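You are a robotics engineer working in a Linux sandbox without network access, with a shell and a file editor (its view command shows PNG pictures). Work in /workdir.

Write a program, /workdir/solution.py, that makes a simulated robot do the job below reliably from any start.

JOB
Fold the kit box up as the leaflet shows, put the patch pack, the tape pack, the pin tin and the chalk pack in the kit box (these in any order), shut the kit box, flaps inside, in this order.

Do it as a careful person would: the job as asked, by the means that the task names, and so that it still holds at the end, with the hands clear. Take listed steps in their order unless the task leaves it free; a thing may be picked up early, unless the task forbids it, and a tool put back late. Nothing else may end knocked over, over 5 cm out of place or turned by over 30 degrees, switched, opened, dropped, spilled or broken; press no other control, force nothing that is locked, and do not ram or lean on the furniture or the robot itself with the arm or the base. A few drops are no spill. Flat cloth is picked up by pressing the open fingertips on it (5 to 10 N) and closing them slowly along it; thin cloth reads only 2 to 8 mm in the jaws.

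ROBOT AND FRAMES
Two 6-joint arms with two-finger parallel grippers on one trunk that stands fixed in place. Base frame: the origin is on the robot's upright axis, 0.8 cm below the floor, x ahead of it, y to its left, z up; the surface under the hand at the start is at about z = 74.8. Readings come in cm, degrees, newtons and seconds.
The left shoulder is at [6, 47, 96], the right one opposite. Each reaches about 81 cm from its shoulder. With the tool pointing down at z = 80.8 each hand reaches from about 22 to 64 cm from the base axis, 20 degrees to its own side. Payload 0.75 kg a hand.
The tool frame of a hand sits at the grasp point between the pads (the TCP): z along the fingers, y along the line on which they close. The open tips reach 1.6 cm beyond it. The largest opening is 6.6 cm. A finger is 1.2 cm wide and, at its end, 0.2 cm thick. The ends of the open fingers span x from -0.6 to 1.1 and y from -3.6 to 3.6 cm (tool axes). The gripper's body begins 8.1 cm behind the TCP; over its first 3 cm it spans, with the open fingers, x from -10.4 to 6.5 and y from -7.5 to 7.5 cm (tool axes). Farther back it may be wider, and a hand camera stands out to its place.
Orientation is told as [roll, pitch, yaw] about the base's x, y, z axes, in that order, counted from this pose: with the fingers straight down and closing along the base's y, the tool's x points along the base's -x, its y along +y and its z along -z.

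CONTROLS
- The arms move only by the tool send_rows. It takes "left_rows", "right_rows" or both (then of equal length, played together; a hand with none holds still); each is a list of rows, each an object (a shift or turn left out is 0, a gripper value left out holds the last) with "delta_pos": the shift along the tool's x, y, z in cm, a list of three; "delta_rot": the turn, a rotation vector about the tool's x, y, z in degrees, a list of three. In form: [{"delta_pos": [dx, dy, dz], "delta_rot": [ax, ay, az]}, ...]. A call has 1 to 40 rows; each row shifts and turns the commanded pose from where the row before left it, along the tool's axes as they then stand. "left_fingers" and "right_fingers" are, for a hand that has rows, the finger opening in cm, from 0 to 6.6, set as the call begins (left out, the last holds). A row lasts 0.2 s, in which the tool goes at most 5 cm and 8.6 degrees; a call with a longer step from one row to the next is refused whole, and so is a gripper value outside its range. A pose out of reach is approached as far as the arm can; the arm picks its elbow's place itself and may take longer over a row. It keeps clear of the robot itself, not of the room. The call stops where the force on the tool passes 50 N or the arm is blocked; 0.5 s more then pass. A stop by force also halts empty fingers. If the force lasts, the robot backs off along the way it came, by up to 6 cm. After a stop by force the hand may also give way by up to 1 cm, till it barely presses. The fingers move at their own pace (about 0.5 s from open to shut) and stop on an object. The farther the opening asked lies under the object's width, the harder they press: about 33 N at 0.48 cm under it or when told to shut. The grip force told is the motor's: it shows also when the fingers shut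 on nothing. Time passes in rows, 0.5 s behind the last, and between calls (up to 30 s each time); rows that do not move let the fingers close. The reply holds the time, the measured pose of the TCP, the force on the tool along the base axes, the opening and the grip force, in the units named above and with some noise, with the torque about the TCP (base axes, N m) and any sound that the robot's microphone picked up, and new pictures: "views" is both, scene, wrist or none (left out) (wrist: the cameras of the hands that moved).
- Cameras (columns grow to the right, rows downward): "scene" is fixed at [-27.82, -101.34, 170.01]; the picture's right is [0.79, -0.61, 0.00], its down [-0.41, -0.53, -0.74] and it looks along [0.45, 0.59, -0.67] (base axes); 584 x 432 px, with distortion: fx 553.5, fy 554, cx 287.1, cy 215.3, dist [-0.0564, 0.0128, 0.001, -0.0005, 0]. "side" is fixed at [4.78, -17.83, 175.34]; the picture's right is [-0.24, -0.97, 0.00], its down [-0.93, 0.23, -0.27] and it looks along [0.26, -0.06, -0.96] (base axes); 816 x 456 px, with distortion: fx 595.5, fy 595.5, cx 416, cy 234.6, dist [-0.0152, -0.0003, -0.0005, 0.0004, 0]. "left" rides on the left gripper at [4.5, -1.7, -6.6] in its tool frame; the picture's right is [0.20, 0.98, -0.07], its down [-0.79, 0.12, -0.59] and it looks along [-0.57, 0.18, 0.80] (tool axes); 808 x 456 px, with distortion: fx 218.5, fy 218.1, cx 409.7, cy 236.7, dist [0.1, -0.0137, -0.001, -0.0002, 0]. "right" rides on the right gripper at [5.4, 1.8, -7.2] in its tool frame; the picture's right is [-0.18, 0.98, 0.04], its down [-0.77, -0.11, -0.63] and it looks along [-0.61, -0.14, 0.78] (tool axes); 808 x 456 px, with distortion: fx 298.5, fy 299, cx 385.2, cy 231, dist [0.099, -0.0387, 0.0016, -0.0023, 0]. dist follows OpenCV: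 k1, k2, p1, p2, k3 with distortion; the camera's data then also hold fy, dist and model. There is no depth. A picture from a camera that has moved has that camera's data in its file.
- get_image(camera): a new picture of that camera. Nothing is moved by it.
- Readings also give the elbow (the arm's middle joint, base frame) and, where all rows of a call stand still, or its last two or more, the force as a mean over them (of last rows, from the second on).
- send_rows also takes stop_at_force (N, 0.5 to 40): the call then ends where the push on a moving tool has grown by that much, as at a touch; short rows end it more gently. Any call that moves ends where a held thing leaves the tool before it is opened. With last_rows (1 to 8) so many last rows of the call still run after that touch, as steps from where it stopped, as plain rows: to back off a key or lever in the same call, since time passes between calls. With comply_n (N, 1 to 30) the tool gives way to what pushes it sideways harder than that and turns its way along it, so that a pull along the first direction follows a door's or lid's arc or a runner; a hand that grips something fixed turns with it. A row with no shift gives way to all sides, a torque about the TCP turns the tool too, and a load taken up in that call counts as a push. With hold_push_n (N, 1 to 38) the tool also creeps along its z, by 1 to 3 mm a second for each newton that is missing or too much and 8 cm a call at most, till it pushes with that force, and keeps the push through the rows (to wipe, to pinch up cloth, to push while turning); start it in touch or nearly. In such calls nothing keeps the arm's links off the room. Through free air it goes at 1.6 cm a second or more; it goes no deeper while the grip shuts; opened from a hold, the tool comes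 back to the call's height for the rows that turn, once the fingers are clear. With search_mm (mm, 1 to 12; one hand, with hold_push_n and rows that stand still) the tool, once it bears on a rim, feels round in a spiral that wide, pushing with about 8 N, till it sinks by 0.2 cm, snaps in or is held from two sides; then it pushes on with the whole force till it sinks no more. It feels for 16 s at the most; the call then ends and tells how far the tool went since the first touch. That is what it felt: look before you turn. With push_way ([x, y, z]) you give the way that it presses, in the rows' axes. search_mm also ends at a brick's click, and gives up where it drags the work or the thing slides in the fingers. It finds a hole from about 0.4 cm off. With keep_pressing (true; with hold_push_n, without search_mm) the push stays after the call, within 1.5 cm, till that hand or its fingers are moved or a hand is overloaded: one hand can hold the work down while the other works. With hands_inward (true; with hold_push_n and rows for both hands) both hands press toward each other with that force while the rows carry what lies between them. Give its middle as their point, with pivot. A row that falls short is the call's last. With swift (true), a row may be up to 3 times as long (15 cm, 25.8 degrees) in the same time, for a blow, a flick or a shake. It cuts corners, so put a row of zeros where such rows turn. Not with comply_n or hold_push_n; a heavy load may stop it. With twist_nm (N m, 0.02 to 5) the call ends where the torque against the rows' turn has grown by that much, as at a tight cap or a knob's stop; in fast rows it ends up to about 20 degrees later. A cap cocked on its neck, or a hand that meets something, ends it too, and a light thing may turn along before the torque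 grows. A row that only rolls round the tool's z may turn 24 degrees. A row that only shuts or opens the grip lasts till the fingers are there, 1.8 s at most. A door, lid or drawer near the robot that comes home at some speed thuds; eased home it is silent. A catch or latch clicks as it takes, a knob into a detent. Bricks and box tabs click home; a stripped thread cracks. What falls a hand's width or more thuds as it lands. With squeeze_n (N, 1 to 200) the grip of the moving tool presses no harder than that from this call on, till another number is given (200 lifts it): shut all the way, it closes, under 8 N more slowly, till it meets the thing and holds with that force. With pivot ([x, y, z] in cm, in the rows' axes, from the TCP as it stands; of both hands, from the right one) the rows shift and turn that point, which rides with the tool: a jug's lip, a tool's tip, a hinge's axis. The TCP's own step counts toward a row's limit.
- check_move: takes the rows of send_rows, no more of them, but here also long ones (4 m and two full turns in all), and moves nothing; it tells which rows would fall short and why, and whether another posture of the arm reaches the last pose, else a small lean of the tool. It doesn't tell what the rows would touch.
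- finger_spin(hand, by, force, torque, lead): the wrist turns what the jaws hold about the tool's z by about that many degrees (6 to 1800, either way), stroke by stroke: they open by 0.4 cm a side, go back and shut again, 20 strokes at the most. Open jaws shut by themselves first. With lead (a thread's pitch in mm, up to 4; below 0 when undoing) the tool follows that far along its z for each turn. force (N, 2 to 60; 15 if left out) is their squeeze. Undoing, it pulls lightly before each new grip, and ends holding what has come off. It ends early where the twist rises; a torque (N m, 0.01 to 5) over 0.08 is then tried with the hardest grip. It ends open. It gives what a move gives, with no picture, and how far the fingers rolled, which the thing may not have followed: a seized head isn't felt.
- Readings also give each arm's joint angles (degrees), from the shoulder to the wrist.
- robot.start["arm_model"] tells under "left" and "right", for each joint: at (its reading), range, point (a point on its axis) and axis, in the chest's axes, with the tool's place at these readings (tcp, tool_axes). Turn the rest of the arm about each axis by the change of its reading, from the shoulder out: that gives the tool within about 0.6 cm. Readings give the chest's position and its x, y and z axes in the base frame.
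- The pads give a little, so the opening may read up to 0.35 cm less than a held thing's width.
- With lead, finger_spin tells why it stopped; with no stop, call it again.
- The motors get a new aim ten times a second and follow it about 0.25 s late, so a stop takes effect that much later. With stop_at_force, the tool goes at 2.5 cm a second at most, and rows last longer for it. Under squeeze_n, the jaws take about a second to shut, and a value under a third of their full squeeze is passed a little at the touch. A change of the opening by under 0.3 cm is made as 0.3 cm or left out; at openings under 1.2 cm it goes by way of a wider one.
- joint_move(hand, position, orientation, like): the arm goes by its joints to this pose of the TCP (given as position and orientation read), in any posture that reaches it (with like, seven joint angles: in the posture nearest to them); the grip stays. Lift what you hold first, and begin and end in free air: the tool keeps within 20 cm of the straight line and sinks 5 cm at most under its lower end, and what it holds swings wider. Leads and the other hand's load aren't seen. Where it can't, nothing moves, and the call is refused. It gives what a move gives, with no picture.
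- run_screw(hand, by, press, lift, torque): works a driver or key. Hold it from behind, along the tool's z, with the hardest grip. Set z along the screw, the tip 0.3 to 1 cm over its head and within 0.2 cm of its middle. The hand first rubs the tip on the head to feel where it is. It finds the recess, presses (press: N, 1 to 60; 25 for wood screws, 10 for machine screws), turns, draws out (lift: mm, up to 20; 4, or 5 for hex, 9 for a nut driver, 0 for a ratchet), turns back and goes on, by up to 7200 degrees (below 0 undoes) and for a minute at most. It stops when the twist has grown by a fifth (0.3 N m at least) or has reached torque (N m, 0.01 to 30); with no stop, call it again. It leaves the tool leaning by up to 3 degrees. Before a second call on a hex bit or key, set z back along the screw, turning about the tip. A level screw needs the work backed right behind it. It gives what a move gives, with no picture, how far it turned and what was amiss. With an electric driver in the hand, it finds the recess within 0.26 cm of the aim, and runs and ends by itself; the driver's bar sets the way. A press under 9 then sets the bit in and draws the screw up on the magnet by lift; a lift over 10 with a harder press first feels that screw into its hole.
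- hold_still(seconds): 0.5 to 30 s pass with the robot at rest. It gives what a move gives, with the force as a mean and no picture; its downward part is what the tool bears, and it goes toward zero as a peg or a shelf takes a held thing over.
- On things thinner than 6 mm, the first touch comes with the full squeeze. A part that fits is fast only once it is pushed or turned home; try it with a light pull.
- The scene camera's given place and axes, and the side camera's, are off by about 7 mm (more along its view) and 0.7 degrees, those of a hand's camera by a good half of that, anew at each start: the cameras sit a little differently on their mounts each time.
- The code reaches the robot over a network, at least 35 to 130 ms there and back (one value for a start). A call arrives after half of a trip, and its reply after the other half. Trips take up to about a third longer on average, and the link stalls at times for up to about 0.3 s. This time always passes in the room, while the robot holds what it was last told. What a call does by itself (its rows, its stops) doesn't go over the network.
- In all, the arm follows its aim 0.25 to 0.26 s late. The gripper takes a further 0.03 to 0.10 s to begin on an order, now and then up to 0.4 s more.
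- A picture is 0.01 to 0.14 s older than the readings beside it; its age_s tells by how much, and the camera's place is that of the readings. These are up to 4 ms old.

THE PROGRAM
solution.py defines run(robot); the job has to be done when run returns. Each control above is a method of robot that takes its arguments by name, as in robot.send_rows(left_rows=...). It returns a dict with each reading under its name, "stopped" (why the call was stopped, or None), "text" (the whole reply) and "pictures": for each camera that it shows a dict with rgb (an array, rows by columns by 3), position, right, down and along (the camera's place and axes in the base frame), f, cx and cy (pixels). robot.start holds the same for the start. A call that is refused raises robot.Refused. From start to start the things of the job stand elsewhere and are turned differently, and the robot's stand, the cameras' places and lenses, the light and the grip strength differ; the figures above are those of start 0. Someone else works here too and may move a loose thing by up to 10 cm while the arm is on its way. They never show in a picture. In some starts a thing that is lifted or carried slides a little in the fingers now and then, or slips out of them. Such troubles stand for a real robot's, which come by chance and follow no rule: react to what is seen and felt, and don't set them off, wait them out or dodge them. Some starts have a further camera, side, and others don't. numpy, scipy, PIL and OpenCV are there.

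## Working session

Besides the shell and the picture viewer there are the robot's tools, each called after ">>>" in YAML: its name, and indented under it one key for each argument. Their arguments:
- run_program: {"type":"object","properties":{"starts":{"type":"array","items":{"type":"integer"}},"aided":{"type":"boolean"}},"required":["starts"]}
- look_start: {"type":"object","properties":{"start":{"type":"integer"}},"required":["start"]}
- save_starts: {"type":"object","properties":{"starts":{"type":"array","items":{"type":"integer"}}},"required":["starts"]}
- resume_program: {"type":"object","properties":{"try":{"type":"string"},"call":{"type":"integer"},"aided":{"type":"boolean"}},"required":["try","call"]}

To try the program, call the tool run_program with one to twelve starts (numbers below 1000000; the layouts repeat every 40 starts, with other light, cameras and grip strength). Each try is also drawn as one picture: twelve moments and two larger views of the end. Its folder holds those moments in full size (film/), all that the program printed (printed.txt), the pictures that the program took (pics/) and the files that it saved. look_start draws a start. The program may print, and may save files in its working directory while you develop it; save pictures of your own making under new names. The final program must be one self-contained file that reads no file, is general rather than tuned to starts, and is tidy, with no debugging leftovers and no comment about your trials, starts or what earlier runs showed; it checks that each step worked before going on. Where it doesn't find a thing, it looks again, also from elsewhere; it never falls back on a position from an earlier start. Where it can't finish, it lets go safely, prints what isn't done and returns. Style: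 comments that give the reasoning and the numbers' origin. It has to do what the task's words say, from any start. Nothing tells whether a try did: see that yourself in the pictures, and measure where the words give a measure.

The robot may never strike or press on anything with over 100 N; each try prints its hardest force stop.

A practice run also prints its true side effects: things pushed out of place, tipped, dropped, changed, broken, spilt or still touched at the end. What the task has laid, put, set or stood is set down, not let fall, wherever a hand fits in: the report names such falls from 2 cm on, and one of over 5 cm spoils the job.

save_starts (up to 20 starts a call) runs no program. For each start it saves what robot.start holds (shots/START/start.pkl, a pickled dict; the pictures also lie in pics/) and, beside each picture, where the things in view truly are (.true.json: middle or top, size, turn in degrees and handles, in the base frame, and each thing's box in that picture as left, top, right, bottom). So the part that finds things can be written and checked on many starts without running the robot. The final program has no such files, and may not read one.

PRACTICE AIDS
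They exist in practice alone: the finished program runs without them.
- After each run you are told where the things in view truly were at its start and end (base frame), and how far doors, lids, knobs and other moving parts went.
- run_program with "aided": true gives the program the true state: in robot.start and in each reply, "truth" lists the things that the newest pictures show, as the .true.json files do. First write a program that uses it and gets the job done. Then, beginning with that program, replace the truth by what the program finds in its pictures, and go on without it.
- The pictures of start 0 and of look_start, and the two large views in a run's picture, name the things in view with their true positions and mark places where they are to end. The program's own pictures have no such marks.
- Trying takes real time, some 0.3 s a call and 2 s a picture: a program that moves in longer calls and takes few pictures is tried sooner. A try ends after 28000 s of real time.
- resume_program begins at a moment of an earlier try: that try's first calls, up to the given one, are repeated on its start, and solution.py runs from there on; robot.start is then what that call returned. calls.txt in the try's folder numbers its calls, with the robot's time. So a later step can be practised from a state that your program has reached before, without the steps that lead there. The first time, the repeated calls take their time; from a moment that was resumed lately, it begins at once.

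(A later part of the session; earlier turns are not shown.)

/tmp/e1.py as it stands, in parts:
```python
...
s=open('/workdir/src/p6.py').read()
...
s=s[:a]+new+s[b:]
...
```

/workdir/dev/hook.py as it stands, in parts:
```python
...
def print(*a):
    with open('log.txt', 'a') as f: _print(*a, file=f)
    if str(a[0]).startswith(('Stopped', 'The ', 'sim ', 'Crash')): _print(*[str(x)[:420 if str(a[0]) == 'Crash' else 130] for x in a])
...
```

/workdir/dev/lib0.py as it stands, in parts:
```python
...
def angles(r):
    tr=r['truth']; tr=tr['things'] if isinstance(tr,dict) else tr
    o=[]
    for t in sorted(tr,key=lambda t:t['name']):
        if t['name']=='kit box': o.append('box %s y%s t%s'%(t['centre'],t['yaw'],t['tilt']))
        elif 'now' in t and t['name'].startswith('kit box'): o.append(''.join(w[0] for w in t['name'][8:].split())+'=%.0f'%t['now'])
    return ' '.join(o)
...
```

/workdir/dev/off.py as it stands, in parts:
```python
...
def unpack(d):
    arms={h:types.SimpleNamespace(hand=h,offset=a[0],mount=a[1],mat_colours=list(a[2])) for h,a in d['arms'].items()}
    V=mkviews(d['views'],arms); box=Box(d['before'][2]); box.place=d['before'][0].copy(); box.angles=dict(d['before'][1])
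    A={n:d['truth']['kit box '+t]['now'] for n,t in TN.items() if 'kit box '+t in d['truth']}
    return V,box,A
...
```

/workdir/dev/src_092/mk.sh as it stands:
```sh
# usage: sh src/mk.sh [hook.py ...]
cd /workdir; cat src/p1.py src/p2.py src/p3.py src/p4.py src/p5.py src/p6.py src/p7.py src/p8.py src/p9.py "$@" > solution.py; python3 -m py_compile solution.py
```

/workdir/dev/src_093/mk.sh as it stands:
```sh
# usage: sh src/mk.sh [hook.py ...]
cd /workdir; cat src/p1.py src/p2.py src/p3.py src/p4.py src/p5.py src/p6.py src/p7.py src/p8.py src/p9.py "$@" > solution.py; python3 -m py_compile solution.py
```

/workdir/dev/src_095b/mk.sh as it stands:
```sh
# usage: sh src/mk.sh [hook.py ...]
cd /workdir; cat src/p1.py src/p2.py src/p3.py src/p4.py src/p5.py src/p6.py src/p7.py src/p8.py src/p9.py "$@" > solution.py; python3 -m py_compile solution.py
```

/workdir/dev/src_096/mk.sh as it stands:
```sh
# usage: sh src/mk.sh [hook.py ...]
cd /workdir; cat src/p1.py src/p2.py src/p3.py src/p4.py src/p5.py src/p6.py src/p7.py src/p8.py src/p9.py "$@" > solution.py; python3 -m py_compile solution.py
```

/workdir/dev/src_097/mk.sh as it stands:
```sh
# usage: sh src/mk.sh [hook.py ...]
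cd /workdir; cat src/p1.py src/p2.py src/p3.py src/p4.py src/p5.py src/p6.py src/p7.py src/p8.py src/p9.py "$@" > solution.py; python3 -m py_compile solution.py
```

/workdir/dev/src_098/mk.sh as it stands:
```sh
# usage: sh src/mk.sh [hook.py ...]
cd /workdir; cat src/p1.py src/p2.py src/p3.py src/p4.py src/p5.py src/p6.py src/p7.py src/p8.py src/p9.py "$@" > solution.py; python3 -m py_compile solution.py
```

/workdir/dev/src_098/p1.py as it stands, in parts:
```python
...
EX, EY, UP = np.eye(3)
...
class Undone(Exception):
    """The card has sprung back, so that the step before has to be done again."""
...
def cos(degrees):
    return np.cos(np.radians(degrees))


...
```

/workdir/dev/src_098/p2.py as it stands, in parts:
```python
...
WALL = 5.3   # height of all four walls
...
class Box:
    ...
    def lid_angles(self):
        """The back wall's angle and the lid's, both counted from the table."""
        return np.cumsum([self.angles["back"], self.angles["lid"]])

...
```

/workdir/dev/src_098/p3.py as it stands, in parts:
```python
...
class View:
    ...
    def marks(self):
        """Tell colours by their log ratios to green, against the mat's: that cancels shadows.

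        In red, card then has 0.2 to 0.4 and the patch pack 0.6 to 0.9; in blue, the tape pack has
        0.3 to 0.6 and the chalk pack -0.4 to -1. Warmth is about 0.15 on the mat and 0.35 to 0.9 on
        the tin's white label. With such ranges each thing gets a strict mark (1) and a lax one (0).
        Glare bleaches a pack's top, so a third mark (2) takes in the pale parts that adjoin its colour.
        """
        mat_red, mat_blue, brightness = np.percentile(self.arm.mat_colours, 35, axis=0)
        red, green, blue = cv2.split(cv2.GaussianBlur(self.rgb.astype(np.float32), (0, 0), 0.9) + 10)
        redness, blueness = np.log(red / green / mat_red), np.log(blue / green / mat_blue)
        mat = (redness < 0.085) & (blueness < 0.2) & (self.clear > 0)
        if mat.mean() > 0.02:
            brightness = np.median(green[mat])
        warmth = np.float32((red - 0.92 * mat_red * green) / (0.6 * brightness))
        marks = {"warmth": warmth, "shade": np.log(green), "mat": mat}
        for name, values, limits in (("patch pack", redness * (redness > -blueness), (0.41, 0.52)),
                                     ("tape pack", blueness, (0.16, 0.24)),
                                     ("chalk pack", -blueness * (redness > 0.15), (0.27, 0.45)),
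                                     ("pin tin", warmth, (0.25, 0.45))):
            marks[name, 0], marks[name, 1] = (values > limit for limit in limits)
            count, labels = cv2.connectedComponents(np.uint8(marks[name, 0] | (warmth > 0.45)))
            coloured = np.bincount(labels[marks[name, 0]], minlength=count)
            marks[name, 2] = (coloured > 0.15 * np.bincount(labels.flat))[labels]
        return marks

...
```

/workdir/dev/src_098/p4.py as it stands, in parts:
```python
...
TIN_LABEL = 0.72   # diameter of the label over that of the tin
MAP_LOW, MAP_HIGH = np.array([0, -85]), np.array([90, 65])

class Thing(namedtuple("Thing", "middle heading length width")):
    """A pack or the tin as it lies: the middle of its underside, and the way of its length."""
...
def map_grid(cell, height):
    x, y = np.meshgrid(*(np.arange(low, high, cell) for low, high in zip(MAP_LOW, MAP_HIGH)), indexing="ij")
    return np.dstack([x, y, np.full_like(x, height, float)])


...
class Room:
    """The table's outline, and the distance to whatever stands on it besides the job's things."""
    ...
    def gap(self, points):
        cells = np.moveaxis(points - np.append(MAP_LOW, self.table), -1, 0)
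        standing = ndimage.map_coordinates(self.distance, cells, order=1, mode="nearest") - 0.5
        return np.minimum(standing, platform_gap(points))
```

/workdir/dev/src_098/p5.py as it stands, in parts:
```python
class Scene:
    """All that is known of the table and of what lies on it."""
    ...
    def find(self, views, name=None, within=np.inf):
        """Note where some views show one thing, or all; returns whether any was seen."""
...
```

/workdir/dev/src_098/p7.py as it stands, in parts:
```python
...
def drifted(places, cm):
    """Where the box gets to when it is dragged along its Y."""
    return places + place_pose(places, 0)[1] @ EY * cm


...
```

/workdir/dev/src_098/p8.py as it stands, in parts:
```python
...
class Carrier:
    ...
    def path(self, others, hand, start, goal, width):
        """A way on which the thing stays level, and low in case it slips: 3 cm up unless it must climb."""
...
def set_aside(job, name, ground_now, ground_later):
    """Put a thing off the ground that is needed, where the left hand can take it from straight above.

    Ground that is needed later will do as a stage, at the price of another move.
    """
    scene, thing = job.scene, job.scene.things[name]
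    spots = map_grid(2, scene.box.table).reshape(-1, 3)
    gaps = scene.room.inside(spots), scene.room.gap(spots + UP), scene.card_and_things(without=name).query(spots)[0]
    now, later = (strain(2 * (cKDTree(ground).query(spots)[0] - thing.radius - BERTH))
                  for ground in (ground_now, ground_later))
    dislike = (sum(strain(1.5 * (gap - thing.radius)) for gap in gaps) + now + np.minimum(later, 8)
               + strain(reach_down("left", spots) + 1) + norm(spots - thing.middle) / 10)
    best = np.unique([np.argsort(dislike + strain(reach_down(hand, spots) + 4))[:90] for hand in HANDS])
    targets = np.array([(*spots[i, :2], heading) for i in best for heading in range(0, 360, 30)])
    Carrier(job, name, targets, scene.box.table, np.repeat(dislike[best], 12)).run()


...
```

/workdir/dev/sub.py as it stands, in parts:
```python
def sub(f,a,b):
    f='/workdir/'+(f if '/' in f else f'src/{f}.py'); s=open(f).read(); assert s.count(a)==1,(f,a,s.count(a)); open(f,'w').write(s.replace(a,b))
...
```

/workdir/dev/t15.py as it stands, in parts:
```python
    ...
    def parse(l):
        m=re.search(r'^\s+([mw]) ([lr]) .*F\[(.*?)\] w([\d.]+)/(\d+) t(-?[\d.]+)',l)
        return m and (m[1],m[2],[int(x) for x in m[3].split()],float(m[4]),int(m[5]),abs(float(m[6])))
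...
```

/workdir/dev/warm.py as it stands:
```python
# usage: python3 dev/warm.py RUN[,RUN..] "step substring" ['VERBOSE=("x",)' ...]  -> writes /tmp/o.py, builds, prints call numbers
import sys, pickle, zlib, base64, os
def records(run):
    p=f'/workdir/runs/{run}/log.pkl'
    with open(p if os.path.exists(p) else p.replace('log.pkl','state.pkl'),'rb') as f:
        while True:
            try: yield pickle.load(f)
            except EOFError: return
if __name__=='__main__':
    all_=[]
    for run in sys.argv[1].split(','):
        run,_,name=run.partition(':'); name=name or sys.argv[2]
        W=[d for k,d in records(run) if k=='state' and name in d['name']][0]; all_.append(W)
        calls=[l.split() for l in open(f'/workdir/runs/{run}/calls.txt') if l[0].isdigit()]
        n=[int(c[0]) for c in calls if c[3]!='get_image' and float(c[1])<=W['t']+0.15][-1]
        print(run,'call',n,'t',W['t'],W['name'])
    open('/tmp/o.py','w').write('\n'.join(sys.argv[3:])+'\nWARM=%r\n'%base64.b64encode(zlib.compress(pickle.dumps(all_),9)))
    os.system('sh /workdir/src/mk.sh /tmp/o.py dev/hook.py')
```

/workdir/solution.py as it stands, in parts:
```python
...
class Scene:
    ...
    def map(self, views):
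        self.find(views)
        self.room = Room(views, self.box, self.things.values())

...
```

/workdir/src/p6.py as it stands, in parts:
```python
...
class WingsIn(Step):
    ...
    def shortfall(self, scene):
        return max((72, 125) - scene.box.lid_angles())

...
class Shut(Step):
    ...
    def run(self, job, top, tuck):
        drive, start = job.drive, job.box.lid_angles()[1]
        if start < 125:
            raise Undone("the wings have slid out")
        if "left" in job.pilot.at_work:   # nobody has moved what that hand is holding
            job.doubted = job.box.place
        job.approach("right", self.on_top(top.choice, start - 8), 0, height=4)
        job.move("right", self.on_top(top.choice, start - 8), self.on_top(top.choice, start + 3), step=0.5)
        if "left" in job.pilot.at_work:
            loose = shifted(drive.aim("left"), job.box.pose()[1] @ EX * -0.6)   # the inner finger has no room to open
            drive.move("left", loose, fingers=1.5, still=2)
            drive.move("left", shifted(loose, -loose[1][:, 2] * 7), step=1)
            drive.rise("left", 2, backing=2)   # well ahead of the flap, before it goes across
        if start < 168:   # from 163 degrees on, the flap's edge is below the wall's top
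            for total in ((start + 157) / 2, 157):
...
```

```bash
cd /workdir && sh dev/lg.sh 098_start136 bringing shutting | cut -c1-250 | head -48 | tail -40; grep -n "def seems_moved" -A28 src/p4.py; grep -n "def drifted" -A8 src/p*.py
```

```text
m r [4.5 7.7 6.3] e[0 .1 -.1] F[0 2 1] w.00/0 t-15.0 B[.6 -.5 .1] y0 t0 tin2.2
m r [4.5 7.6 5.9] e[0 0 .2] F[0 0 4] w.00/0 t-15.0 B[.6 -.4 .1] y0 t0 tin2.1
m r [4.5 7.7 5.8] e[0 .1 .1] F[-2 -6 19] w.00/0 t-14.8 B[.6 -.4 .1] y0 t0 tin2.2
m r [4.5 7.7 5.8] e[0 .1 .1] F[-2 -8 20] w.00/0 t-14.9 B[.6 -.4 .1] y0 t0 tin2.2
m l [-11.9 -15.4 18.9] e[0 -.1 -.1] F[-4 3 1] w4.02/0 t21.0 B[.6 -.4 .1] y0 t0 tin2.2
m l [-9.9 -16.2 12.1] e[-.1 .2 0] F[-3 3 1] w4.02/0 t21.0 B[.6 -.4 .1] y0 t0 tin2.2
m l [-9.6 -16.5 12.2] e[.1 -.1 .1] F[-2 2 1] w.20/30 t20.9 B[.6 -.4 .1] y0 t0 tin2.2
m l [-9.8 -4.1 13.8] e[0 -.4 .6] F[-1 0 6] w.20/19 t-6.4 li=19 B[.5 -.2 .1] y-1 t0 tin2.2
m r [4.4 7.5 8.9] e[-.1 -.1 .2] F[0 3 -3] w.00/0 t-15.2 tu=90 B[.5 -.2 .1] y-1 t0 tin2.2
m r [8.7 -5.8 15.3] e[.3 -.1 -.2] F[-2 -5 -1] w5.23/0 t-15.2 ba=83 tu=84 B[.8 -.5 .1] y-3 t0 tin2.2
m l [-8.8 -3.6 13.6] e[0 -.2 .4] F[-6 0 5] w.20/20 t-2.5 r [6.9 -5.3 15.5] e[.4 -.1 0] F[4 6 -1] w5.23/1 t-15.3 fw=82 nw=81 B[.1 .1 .1] y2 t0 tin2.2
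m l [-7.9 -3.8 13.5] e[-.2 -.4 .4] F[-8 0 4] w.20/19 t2.6 r [6.4 -5.2 15.5] e[-.1 0 0] F[4 4 -2] w5.26/1 t-15.3 fw=89 nw=104 B[-.1 -.1 .1] y3 t0 tin2.3
m l [-8 -1 12] e[-.4 -.7 .3] F[-6 -1 4] w.23/20 t5.0 r [6.1 -1.9 14.1] e[-.4 -.1 0] F[2 -5 1] w5.23/1 t-15.6 li=26 B[-.1 .4 .1] y3 t0 tin2.3
m l [-8 .9 10.2] e[-.4 -.6 .3] F[-7 1 5] w.23/20 t6.8 r [6.2 .2 12.3] e[-.3 -.1 0] F[1 -5 -1] w5.23/1 t-15.7 li=39 B[.1 .9 .1] y2 t0 tin2.2
m l [-7.6 1.8 9.7] e[-.1 -.7 .9] F[-2 -1 7] w.23/18 t6.7 r [6.3 1.5 11.5] e[-.2 0 .3] F[1 -8 2] w5.19/0 t-15.2 li=42 fw=95 B[.4 1.5 .1] y2 t0 tin2.2
m l [-7.7 2 9.2] e[-.2 -.5 .5] F[-5 0 6] w.27/7 t7.1 B[.4 1.4 .1] y2 t0 tin2.3
m l [-7.7 2 9.1] e[-.1 -.4 .4] F[-1 0 5] w.27/7 t7.4 r [6.1 1.5 11.3] e[-.4 0 .1] F[2 -2 1] w5.19/0 t-15.3 B[.4 1.4 .1] y2 t0 tin2.3
m l [-7.7 2.7 7.8] e[-.1 0 0] F[-1 0 2] w.27/7 t7.5 r [6.1 2.3 10.5] e[-.5 .3 .3] F[2 -1 4] w5.23/1 t-14.9 li=49 B[.3 1.7 .1] y2 t0 tin2.3
m l [-8.3 .7 7.5] e[-.1 -.1 -.2] F[5 1 -5] w.27/7 t-.3 r [6.7 .2 10.3] e[.1 .2 .2] F[-2 -5 1] w5.19/1 t-14.9 fw=87 nw=91 B[.4 -.5 .1] y2 t0 tin2.3
m r [10.1 -.6 10.8] e[0 0 -.2] F[-2 -5 0] w5.15/0 t-15.2 nw=88 B[.8 -.5 .1] y0 t0 tin2.2
m r [10.1 -.5 13.1] e[.1 0 .1] F[0 1 -3] w5.15/0 t-15.0 B[.8 -.5 .1] y0 t0 tin2.3
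m r [4.4 -4.8 24.2] e[0 -.1 0] F[3 6 1] w6.55/0 t-7.3 ba=90 B[.8 -.5 .1] y0 t0 tin2.3
m r [-9.4 -3.4 22.3] e[0 -.1 -.1] F[2 -5 -1] w6.55/0 t15.8 B[.8 -.5 .1] y0 t0 tin2.3
[2136] look .67 [40.3 -3.3 -35.6] d[1.1 1.2 1.5] ba=70(90) li=67(48) tu=82(85) fw=85(86) nw=80(88) | B[.6 -2.1 .1] y-1 t0 tin2.3
[2136] look .67 [40.3 -3.3 -35.6] d[1.1 1.2 1.5] ba=70(90) li=67(48) tu=82(85) fw=85(86) nw=80(88) | B[.6 -2.1 .1] y-1 t0 tin2.3
m l [-8.3 -.6 7.7] e[0 0 .1] F[6 0 -3] w2.26/0 t-.1 ba=38 nw=60 B[.6 -2.1 .1] y-1 t0 tin2.3
m l [-8.4 -.6 9.7] e[0 0 .1] F[5 0 -4] w2.26/0 t.0 B[.6 -2.1 .1] y-1 t0 tin2.3
moving the box to [38.0, -6.0, -37.5]
the box seems to have been moved
m r [8.7 0 10.9] e[0 0 -.1] F[1 1 -3] w3.55/0 t.2 li=22 fw=62 B[.6 -2.1 .1] y-1 t0 tin2.3
[2183] look .69 [39.2 -4.6 -35.9] d[-1 -1.3 -.3] ba=40(38) li=19(22) tu=84(85) fw=63(62) nw=80(60) | B[.6 -.4 .1] y-1 t0 tin2.3
[2183] look .68 [39.2 -4.6 -35.9] d[-1 -1.3 -.3] ba=41(38) li=19(22) tu=91(85) fw=64(62) nw=64(60) | B[.6 -.4 .1] y-1 t0 tin2.3
moving the box to [38.0, -6.0, -37.5]
m r [8.8 -.1 3.3] e[.1 -.1 0] F[1 0 1] w3.55/0 t.2 B[.6 -.4 .1] y-1 t0 tin2.3
m r [8.7 -.1 3.1] e[0 -.1 -.2] F[0 -5 1] w.20/24 t.1 B[.6 -.4 .1] y-1 t0 tin2.2
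m r [8.7 0 3.1] e[0 0 -.2] F[0 4 10] w.20/23 t.1 B[.6 -.3 .1] y-1 t0 tin2.3
m r [8.7 -.1 3.1] e[0 -.1 -.2] F[-1 -2 2] w2.18/0 t.0 B[.6 -.3 .1] y-1 t0 tin2.3
m r [8.7 0 9.2] e[0 0 .2] F[0 0 -2] w2.18/0 t.1 B[.6 -.3 .1] y-1 t0 tin2.3
[2226] look .54 [38 -5.8 -37.6] d[0 .2 -.1] | B[.7 -.4 .1] y-1 t0 tin2.3
m r [4.8 7.5 6.2] e[.3 -.1 -.2] F[1 1 2] w.00/22 t-14.9 B[.7 -.4 .1] y-1 t0 tin2.3
145:def seems_moved(view, box):
146-    """Whether a view shows the box clearly better at some other place than at the known one."""
147-    here, score = box.place, outline_score([view], box, 0.6)
148-    outline = view.pixels(carried_by(box.pose(), silhouette(view, box)[1]))
149-    in_view = sample(view.clear, outline).sum()
150-    if score > 0.22 * in_view or in_view < 20:
151-        return False
152-    search_place([view], box, 12, 30)
153-    better = outline_score([view], box, 0.6) > 2 * score + 12 and norm((box.place - here) * (1, 1, 0.2)) > 1.5
154-    box.place = here
155-    return better
156-
157-
158-def refit(views, box, creases=()):
159-    """Fit the box's place and some creases that are roughly known; returns the share that fits."""
160-    place, angles = box.place, dict(box.angles)
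161-
162-    def apply(x):
163-        box.place = place + x[:3]
164-        box.angles.update({name: angles[name] + change for name, change in zip(creases, x[3:])})
165-
166-    return fit_edges(views, box, apply, np.array([0.7, 0.7, 2] + [3] * len(creases)), (3, 2, 1.3, 0.8, 0.6))
167-
168-
169-def mat_inside(views, box):
170-    """The share of the outline that has bare mat on its inner side; a true fit has under 3 percent."""
171-    bare = in_view = 0
172-    for view in views:
173-        _, points, outward = silhouette(view, box)
src/p7.py:89:def drifted(places, cm):
src/p7.py-90-    """Where the box gets to when it is dragged along its Y."""
src/p7.py-91-    return places + place_pose(places, 0)[1] @ EY * cm
src/p7.py-92-
src/p7.py-93-
src/p7.py-94-class Planner:
src/p7.py-95-    """Chooses the box's place for each step: both hands reach only a small part of the table."""
src/p7.py-96-
src/p7.py-97-    def __init__(self, scene, steps):
```

```bash
cd /workdir && for r in runs/097_* runs/098_*; do b=$(basename $r); echo -n "$b "; sh dev/lg.sh $b bringing shutting | grep " look " | tail -2 | sed -E 's/tu=[^|]*//; s/\[[0-9]+\] look//; s/ t-?[0-9]+ tin.*//; s/\[[-0-9. ]+\] d/d/' | tr '\n' ' '; echo; done; cat dev/t31.py; grep -n "def search_place" -A28 src/p4.py
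```

```text
097_start201  .44 d[.3 .5 -3] ba=87(19) li=52(84) | B[.1 4.2 1.4] y0  .42 d[.7 .9 -2.6] ba=80(19) li=60(84) | B[0 3.6 1.4] y0 
097_start215  .58 d[-.2 -.6 1.2] ba=95(90) li=43(48) | B[.6 1 .3] y0  .57 d[-.2 -.6 1.2] ba=95(90) li=43(48) | B[.6 1 .3] y0 
097_start219  .66 d[-.5 -.3 1] ba=90(90) li=50(51) | B[-.4 .1 .2] y0  .64 d[-.5 -.3 1] ba=90(90) li=50(50) | B[-.4 .1 .2] y0 
097_start220  .76 d[0 0 .1] ba=84(90) li=57(51) | B[-.1 -.6 .1] y0  .77 d[0 0 .1] ba=84(90) li=57(51) | B[-.1 -.6 .1] y0 
097_start224  .58 d[-.3 -.4 1.8] ba=90(90) li=51(51) | B[.1 -.3 .1] y0  .59 d[-.3 -.4 1.8] ba=90(90) li=51(51) | B[.1 -.3 .1] y0 
097_start227  .74 d[.3 .4 .8] ba=84(90) li=55(49) | B[.1 -.6 -.2] y0  .75 d[.3 .4 .8] ba=84(90) li=55(49) | B[.1 -.6 -.2] y0 
097_start228  .19 d[3.4 -3.1 -1.7] | B[-1.2 -.7 0] y-89  .17 d[2.1 -2.2 -1.2] | ba=42  
097_start229  .62 d[0 -.2 1.6] ba=91(90) li=48(49) | B[0 .4 0] y0  .62 d[-.1 -.2 1.5] ba=91(90) li=48(49) | B[0 .4 0] y0 
097_start230  .65 d[.2 0 1.9] ba=86(90) li=52(49) | B[.3 -.7 0] y0  .48 d[.7 .6 1.7] ba=78(90) li=60(49) | B[.3 -1.4 0] y0 
097_start231  .72 d[.1 -.3 .5] ba=89(90) li=50(49) | B[-.2 .2 -.2] y0  .72 d[.1 -.3 .5] ba=89(90) li=50(49) | B[-.3 .1 -.2] y0 
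098_start125  .56 d[0 -.3 -.5] ba=90(90) li=49(48) | B[0 -.1 -.1] y0  .53 d[0 -.3 -.5] ba=90(90) li=48(48) | B[0 -.1 -.1] y0 
098_start136  .84 d[.9 .9 1.9] ba=82(83) li=57(56) | B[.7 -.5 .1] y-1  .71 d[.2 -.1 2.1] ba=95(83) li=44(56) | B[.7 .6 .1] y-1 
098_start201  .56 d[.5 .3 1.1] ba=81(90) li=58(49) | B[-.1 -.8 .2] y0  .54 d[.6 .2 .8] ba=81(90) li=60(49) | B[-.2 -.9 .2] y0 
098_start219  .71 d[-.3 -.3 1.7] ba=87(90) li=52(51) | B[-.4 -.2 .1] y0  .71 d[-.3 -.3 1.7] ba=87(90) li=53(51) | B[-.4 -.2 .1] y0 
098_start228  .71 d[-.2 -.1 3.5] ba=88(90) li=51(49) | B[-.2 0 -.1] y0  .72 d[-.2 -.1 3.4] ba=88(90) li=51(49) | B[-.2 0 -.1] y0 
098_start232  .68 d[0 -.2 1.3] ba=89(90) li=49(48) | B[-.1 -.5 -.1] y0  .68 d[0 -.2 1.3] ba=89(90) li=49(48) | B[-.1 -.5 -.1] y0 
098_start234 
098_start235  .69 d[-.2 -.3 .5] ba=89(86) li=51(54) | B[-.7 -.1 .1] y0  .69 d[-.2 -.3 .5] ba=89(86) li=52(54) | B[-.6 -.1 .1] y0 
098_start237  .64 d[.5 .3 .3] ba=84(90) li=55(48) | B[-.6 -.6 .1] y0  .64 d[.5 .3 .3] ba=84(90) li=55(48) | B[-.6 -.6 .1] y0 
098_start239  .67 d[.1 0 -.4] ba=86(90) li=54(50) | B[.2 .3 .3] y0  .66 d[.1 .1 -.4] ba=86(90) li=55(50) | B[.2 .3 .3] y0 
exec(open('/workdir/dev/off.py').read())
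def bare(views,box,w):
    m=c=0
    for v in views:
        _,p,o=silhouette(v,box); px=v.pixels(carried_by(box.pose(),p-w*o)); k=sample(v.clear,px)
        m+=(sample(np.uint8(v.marks['mat']),px)*k).sum(); c+=k.sum()
    return m/max(c,60)
run=sys.argv[1]; T=[int(x) for x in sys.argv[2:]]
for k,d in records(run):
    if k!='look' or int(d['t']) not in T: continue
    V,box,A=unpack(d); st=[s for s in STEPS if s.name==d['step']][0]; p0,a0=box.place.copy(),dict(box.angles)
    for reach in (2.5,6):
        box.place,box.angles=p0.copy(),dict(a0); s=track(V,box,st.scans if d['creases'] else (),reach)
        e=max([abs(box.angles[n]-A[n]) for n in d['creases'][:2] if n in A]+[0])
        print(run,int(d['t']),len(V),reach,'%.2f %.2f %d'%(s,bare(V,box,0.5),e),(box.place-p0).round(1),flush=True)
    if int(d['t'])==max(T): break
38:def search_place(views, box, reach, degrees, unsure=()):
39-    """Move the box to the place within reach that suits the pictures best, coarse to fine."""
40-    while reach > 0.5:
41-        shifts = np.linspace(-reach, reach, 15)
42-        changes = np.array(list(product(shifts, shifts, np.linspace(-degrees, degrees, 17))))
43-        poses, every = place_pose(box.place + changes, box.table), 3 if reach > 3 else 1
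44-        scores = sum(outline_contrast(view, poses, *sure_outline(view, box, unsure, every), max(reach / 8, 0.25))
45-                     for view in views)
46-        box.place = box.place + changes[np.argmax(scores - norm(changes / (reach, reach, degrees)))]
47-        reach, degrees = reach / 4, degrees / 4
48-
49-
50-def agreement(view, box):
51-    """Evidence for the box's shape: contours that show count for it, those that do not count against it.
52-
53-    In front of other card, a contour shows only as a change of brightness.
54-    """
55-    _, points, outward, eye = contours(view, box)
56-    behind = (first_card_hit(box.angles, eye, points + 0.4 * outward) - 1) * norm(points - eye)
57-    across = points[:, None] + outward[:, None] * np.linspace(-0.3, 0.3, 5)[:, None]
58-    pixels = view.pixels(carried_by(box.pose(), across))
59-    warmth, shade = sample(view.marks["warmth"], pixels), sample(view.marks["shade"], pixels)
60-    change = np.minimum(np.ptp(shade, axis=1), 0.4)
61-    evidence = np.where(np.isinf(behind), np.clip(warmth[:, 0] - warmth[:, -1], change / 2, 0.4), change)
62-    on_mat = sample(np.uint8(view.marks["mat"]), pixels)[:, 0]
63-    telling = (behind > 0.7) & sample(view.clear, pixels).all(axis=1)
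64-    # Rims that line up, as those of a panel seen edge-on do, share the one contour that shows.
65-    sights = np.hstack([unit(points - eye) * norm(eye), 0.4 * outward])[telling]
66-    crowding = np.maximum(0, 1 - cdist(sights, sights) / 0.7).sum(axis=1)
```

```bash
cd /workdir && nproc && cat dev/off.py | cut -c1-220 && cat dev/dry.sh && grep -n "rec(" dev/hook.py | cut -c1-200; grep -n "def strain" -A6 src/p*.py; grep -n "^WALL\|^CARD\|WALL," src/p2.py | head -3
```

```text
2
# offline helpers: load src + pickled views
import pickle,types,sys,glob,time,os
for p in '123456789':
    if os.path.exists(f'/workdir/src/p{p}.py'): exec(compile(open(f'/workdir/src/p{p}.py').read(),f'/workdir/src/p{p}.py','exec'))
np.set_printoptions(precision=2,suppress=True,linewidth=170)
def mkviews(D,arms):
    V=[]
    for d in D:
        v=View.__new__(View); v.__dict__.update(d); v.arm=arms[d['arm']]
        if v.rgb.ndim<3: v.rgb=cv2.imdecode(v.rgb,1); v.clear=cv2.imdecode(v.clear,0)
        v.note_mat()
        V.append(v)
    return V
def survey(st):
    D,M,T=pickle.load(open(f'/workdir/runs/044_start{st}/views.pkl','rb'))
    arms={h:types.SimpleNamespace(hand=h,offset=np.zeros(6),mount=M[h],mat_colours=[]) for h in HANDS}
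    return mkviews(D,arms),arms,T
def tile(ims,cols,name='m'):
    ims=list(ims); ims+=[ims[0]*0]*(-len(ims)%cols)
    cv2.imwrite(f'/workdir/pics/{name}.png',np.vstack([np.hstack(ims[k:k+cols]) for k in range(0,len(ims),cols)])[...,::-1])
ST=(40,53,44,66,74,51)
_solve=Arm.solve
def solve(self,pose):
    q,room=inverse(self.hand,pose)
    if room<-0.5: print('  REACH',np.degrees(q).round(),pose[0],[f.name for f in __import__('traceback').extract_stack()[-7:-2]])
    return _solve(self,pose)
Arm.solve=solve
_plan=Carrier.plan
def plan(self):
    p=_plan(self)
    if os.environ.get('V'): print(' plan',self.name,p.hand,p.pick[0],p.pick[1][:,2],p.target,round(p.strain,1))
    return p
Carrier.plan=plan
_travel=Pilot.travel
def travel(self,hand,pose,fingers=None):
    try: _travel(self,hand,pose,fingers)
    except Setback:
        for q in (self.drive.arms[hand].q,inverse(hand,pose)[0]):
            c,r=arm_spheres(hand,q,OPEN); S=self.scene; G=np.array([S.room.gap(c),S.card_and_things().query(c)[0],c[:,2]-S.box.table])-r
            print(' WAY',G.min(1),G.argmin(1),round(self.gap(hand,[q],OPEN),1),round(self.route(hand,pose,OPEN)[0],1))
        raise
Pilot.travel=travel
sys.path.insert(0,'/workdir/dev')
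from warm import records
TN = {'front': 'front wall', 'rim': 'wall top', 'inner': 'inner wall', 'back': 'back wall', 'lid': 'lid', 'tuck': 'lid flap'}
for a, b in (('far', 'left'), ('near', 'right')):
    TN.update({a + ' side': b + ' side', a + ' front ear': b + ' front ear', a + ' back ear': b + ' back ear', a + ' wing': b + ' lid wing'})
def short(n): return ''.join(w[0] for w in n.split()) if ' ' in n else n[:2]
def unpack(d):
    arms={h:types.SimpleNamespace(hand=h,offset=a[0],mount=a[1],mat_colours=list(a[2])) for h,a in d['arms'].items()}
    V=mkviews(d['views'],arms); box=Box(d['before'][2]); box.place=d['before'][0].copy(); box.angles=dict(d['before'][1])
    A={n:d['truth']['kit box '+t]['now'] for n,t in TN.items() if 'kit box '+t in d['truth']}
    return V,box,A
def drawn(v,box,scale=0.6,outline=True):
    im=v.rgb.copy(); im[v.clear==0]//=2
    if outline:
        for p in v.pixels(carried_by(box.pose(),silhouette(v,box)[1])): cv2.circle(im,tuple(np.clip(p,-999,9999).astype(int).tolist()),2,(255,0,255),-1)
    return cv2.resize(im,None,fx=scale,fy=scale,interpolation=cv2.INTER_AREA)
# dry runs on one logged run per layout (or those named)
cd /workdir; R="$@"
[ -z "$R" ] && R=$(python3 - <<'P'
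import glob,os
D={}
for p in sorted(glob.glob('/workdir/runs/*/log.txt')):
    r=p.split('/')[-2]; s=open(p).read()
    if r>'050' and 'calibrate' in s: D[int(r.split('start')[1])%40]=r
print(*[D[k] for k in sorted(D)])
P
)
echo $R | tr ' ' '\n' | OMP_NUM_THREADS=1 xargs -P 2 -n 1 python3 dev/dry3.py 2>&1
src/p7.py:8:def strain(margin):
src/p7.py-9-    """The cost of having so many cm to spare: none from 3 up, steep below 0."""
src/p7.py-10-    return np.maximum(0, 3 - margin) ** 2 + 30 * np.maximum(0, -margin)
src/p7.py-11-
src/p7.py-12-
src/p7.py-13-def part_spheres(part, count=None):
src/p7.py-14-    spheres = hand_spheres(part.opening)[:count]
--
src/p7.py:56:    def strains(self, places):
src/p7.py-57-        """One row for each way, one column for each place."""
src/p7.py-58-        box = place_pose(places, self.room.table)
src/p7.py-59-        card = (strain(self.room.gap(carried_by(box, self.card)).min(axis=1) + 2)
src/p7.py-60-                + strain(self.room.inside(carried_by(box, self.resting)).min(axis=1)))
src/p7.py-61-        parts = [[own + self.part_strain(part, box) for part, own in zip(role, owns)]
src/p7.py-62-                 for role, owns in zip(self.roles, self.own)]
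3:CARD = 0.3   # thickness; every crease turns about the middle of it
4:WALL = 5.3   # height of all four walls
17:        "front": Panel("floor", EY, 8.16, WALL, mirrored((8.7, 8.16), (8.7, 13.46))),
```

```bash
cd /workdir && cat > /tmp/e.py <<'E'
exec(open('/workdir/dev/sub.py').read())
sub('p4','np.array([0, -85]), np.array([90, 65])','np.array([0, -85]), np.array([90, 80])')
sub('p8','''    spots = map_grid(2, scene.box.table).reshape(-1, 3)
''','''    spots = map_grid(2, scene.box.table)[:, 10:-10].reshape(-1, 3)   # still on the map if someone moves it
''')
sub('p6','return max((72, 125) - scene.box.lid_angles())','return max((62, 125) - scene.box.lid_angles())')
sub('p6','''        drive, start = job.drive, job.box.lid_angles()[1]
        if start < 125:
            raise Undone("the wings have slid out")
        if "left" in job.pilot.at_work:   # nobody has moved what that hand is holding
            job.doubted = job.box.place
''','''        drive, (back, start) = job.drive, job.box.lid_angles()
        if start < 125:
            raise Undone("the wings have slid out")
        if "left" in job.pilot.at_work:
            # Nobody has moved what that hand holds. From above only the lid shows; the back wall is held upright.
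            job.doubted = job.box.place = drifted(job.box.place, WALL * (cos(87) - cos(back)))
            job.box.angles.update(back=87, lid=start - 87)
''')
E
python3 /tmp/e.py; grep -n "def lid_angles" -A5 src/p2.py; sed -n 1,30p dev/dry3.py | cut -c1-200; python3 - <<'E'
import sys; sys.path.insert(0,'/workdir/dev')
exec(open('/workdir/dev/off.py').read())
from collections import Counter
R=list(records('098_start234')); print(Counter(k for k,d in R))
for k in ('find','calibrate','map'):
    for kk,d in R:
        if kk==k: print(k,list(d.keys())); break
E
```

```text
130:    def lid_angles(self):
131-        """The back wall's angle and the lid's, both counted from the table."""
132-        return np.cumsum([self.angles["back"], self.angles["lid"]])
133-
134-    def to_world(self, pose):
135-        origin, axes = self.pose()
# kinematic dry run of the whole job on logged first states: python3 dev/dry3.py RUN..
exec(open('/workdir/dev/t10.py').read().split("if __name__")[0])
exec(open('/workdir/dev/mock.py').read().split("if __name__")[0])
JOINT_BAND=JOINT_BAND_PER_LOAD=JOINT_GIVE=JOINT_SAG=np.zeros(6)
seems_moved=lambda *a:False; track=refit=lambda *a:1
_close=Carrier.close_in
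def close_in(self):
    p=_close(self); print(' %s%.0f%s'%(p.hand[0].upper(),p.strain,'' if self.level>self.scene.box.table else '>%d,%d'%tuple(p.target[:2]))); return p
Carrier.close_in=close_in
_ready=Job.make_ready
def make_ready(self,step):
    _ready(self,step); s=self.planner.options[step].best(self.box.place)[1]
    if s>8: print(' !%d'%s)
Job.make_ready=make_ready
def surveyed(run):
    import hashlib
    f='/tmp/sv_%s_%s.pkl'%(run,hashlib.md5((open('/workdir/src/p3.py').read()+open('/workdir/src/p4.py').read()).encode()).hexdigest()[:6])
    if not os.path.exists(f):
        d=next(d for k,d in records(run) if k=='find' and len(d['views'])>15); V,box,A=unpack(d); S=Scene(); S.box=box; S.map(V)
        bad=[n for n in SIZES if n not in S.things or n in d['truth'] and norm((S.things[n].middle-d['truth'][n]['centre'])[:2])>1.8]
        if bad: print(run,'MISFOUND',bad)
        pickle.dump(dict(box=box.__dict__,things={n:tuple(t) for n,t in S.things.items()},room=S.room.__dict__),open(f,'wb'))
    return pickle.load(open(f,'rb'))
def dry(run):
    global print,View
    st=int(run.split('start')[1]); S=surveyed(run)
    m=Mock(st%40); job=Job(m); job.scene.box.__dict__.update(S['box']); job.scene.things={n:Thing(*t) for n,t in S['things'].items()}; job.scene.room=Room.__new__(Room); job.scene.room.__dict__.update
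    View=lambda *a:None; job.calibrated_views=lambda:[1]; d=job.drive
    d.push=lambda h:-d.arms[h].force[2]/0.7
    def opening(h):
Counter({'near': 39, 'look': 37, 'find': 35, 'state': 14})
find ['args', 'views', 'arms', 'before', 'things', 'truth', 't']
```

```bash
cd /workdir && cat > dev/t35.py <<'E'
exec(open('/workdir/dev/off.py').read())
for run in sys.argv[1:]:
    R=[d for k,d in records(run) if k=='find']
    d=next(d for d in R if len(d['views'])>15); V,box,A=unpack(d); S=Scene(); S.box=box; t=time.time(); S.find(V); out=[]
    for y in (65,80):
        MAP_HIGH=np.array([90,y]); r=Room(V,box,S.things.values()); out.append(r)
    a,b=out
    print(run,len(S.things),a.low.round(),a.high.round(),b.low.round(),b.high.round(),'solid',(a.distance<0).sum(),(b.distance[:,:150]<0).sum(),(b.distance[20:55,150:]<0).sum(),round(time.time()-t),flush=True)
    if run.endswith('234'):
        for d in [d for d in R if d['t']>2043][:2]:
            V,box,A=unpack(d); S=Scene(); S.box=box; S.things={n:Thing(*t) for n,t in d['things'].items()}
            print(d['args'],S.find(V,'tape pack',within=15),S.things['tape pack'], b.gap(S.things['tape pack'].middle[None]+UP*np.array([[1],[10]])))
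E
export OMP_NUM_THREADS=1; (python3 dev/t35.py 098_start234 098_start136 098_start125 098_start201 097_start215 &  python3 dev/t35.py 098_start228 098_start232 098_start235 098_start237 098_start239 097_start220; wait)
```

```text
098_start234 4 [ 20. -49.] [77. 73.] [ 20. -49.] [77. 88.] solid 39564 43925 643 5
098_start228 4 [ 22. -56.] [80. 67.] [ 22. -56.] [80. 81.] solid 37425 40233 937 5
098_start232 4 [ 23. -50.] [80. 67.] [ 22. -49.] [80. 83.] solid 36010 38329 1755 5
(('tape pack',), {'within': 12}) True Thing(middle=array([42.12, 64.84, 74.33]), heading=63.43495178222656, length=np.float64(7.970960235595703), width=np.float64(3.8565979957580567)) [6.64 7.38]
(('tape pack',), {'within': 15}) True Thing(middle=array([42.05, 64.93, 74.33]), heading=61.55707931518555, length=np.float64(7.845096206665039), width=np.float64(3.675784206390381)) [6.57 7.45]
098_start136 4 [ 23. -62.] [80. 64.] [ 23. -62.] [80. 78.] solid 34973 36286 1176 5
098_start235 4 [ 23. -50.] [81. 63.] [ 23. -49.] [81. 78.] solid 26031 26689 2648 5
098_start125 4 [ 23. -58.] [81. 57.] [ 23. -59.] [81. 65.] solid 34429 35008 1582 5
098_start237 4 [ 18. -54.] [75. 66.] [ 16. -53.] [75. 82.] solid 38900 41220 2106 5
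098_start201 4 [ 21. -56.] [79. 69.] [ 21. -55.] [79. 80.] solid 43649 45711 299 5
098_start239 4 [ 24. -59.] [81. 67.] [ 24. -59.] [81. 81.] solid 35435 37544 1370 5
097_start215 4 [ 21. -53.] [79. 73.] [ 20. -52.] [79. 87.] solid 35785 40195 95 5
097_start220 4 [ 19. -57.] [77. 66.] [ 18. -58.] [77. 81.] solid 33017 35556 1853 4
```

```bash
cd /workdir && sh src/mk.sh && python3 -c "
import ast;s=open('solution.py').read();ast.parse(s);L=s.splitlines();print(len(L),max(map(len,L)))
import solution" && grep -n -i "truth\|pickle\|open(\|debug\|trial" solution.py | head; rm -rf dev/src_099; cp -r src dev/src_099; python3 -m pyflakes solution.py 2>/dev/null | head; sed -n 1,30p solution.py; df -h /workdir | tail -1
```

```text
2322 120
788:    """The fit may lock on to false edges unless it begins within about 2 degrees of the truth."""
"""Fold the kit box, pack the four things and shut the lid with its flaps inside.

Lengths are in cm, angles in degrees (joint vectors in radians), forces in N.
A pose is (point, axes); a hand's point lies midway between its fingertips.

The box frame has its origin on the table under the middle of the floor panel,
Y towards the front wall and X towards the side wall that is farther from the robot.

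Three properties of the card shape every step:
  * A crease keeps about 0.6 of the largest angle it was held at, so a panel that
    has to stand upright is bent to about 150 degrees first.
  * Card edges stick on the fingers (friction about 1.3), so a finger follows the
    arc of the panel that it moves and is never meant to slide on it.
  * The blank slides under a fraction of a newton, so a finger always holds it down.
"""
from collections import namedtuple
from functools import cached_property
from itertools import combinations, product

import cv2
import numpy as np
from scipy import ndimage
from scipy.spatial import cKDTree
from scipy.spatial.distance import cdist
from scipy.spatial.transform import Rotation

HANDS = ("left", "right")
EX, EY, UP = np.eye(3)
OPEN = 6.6

/dev/vda        252G   21G   61G  25% /
```

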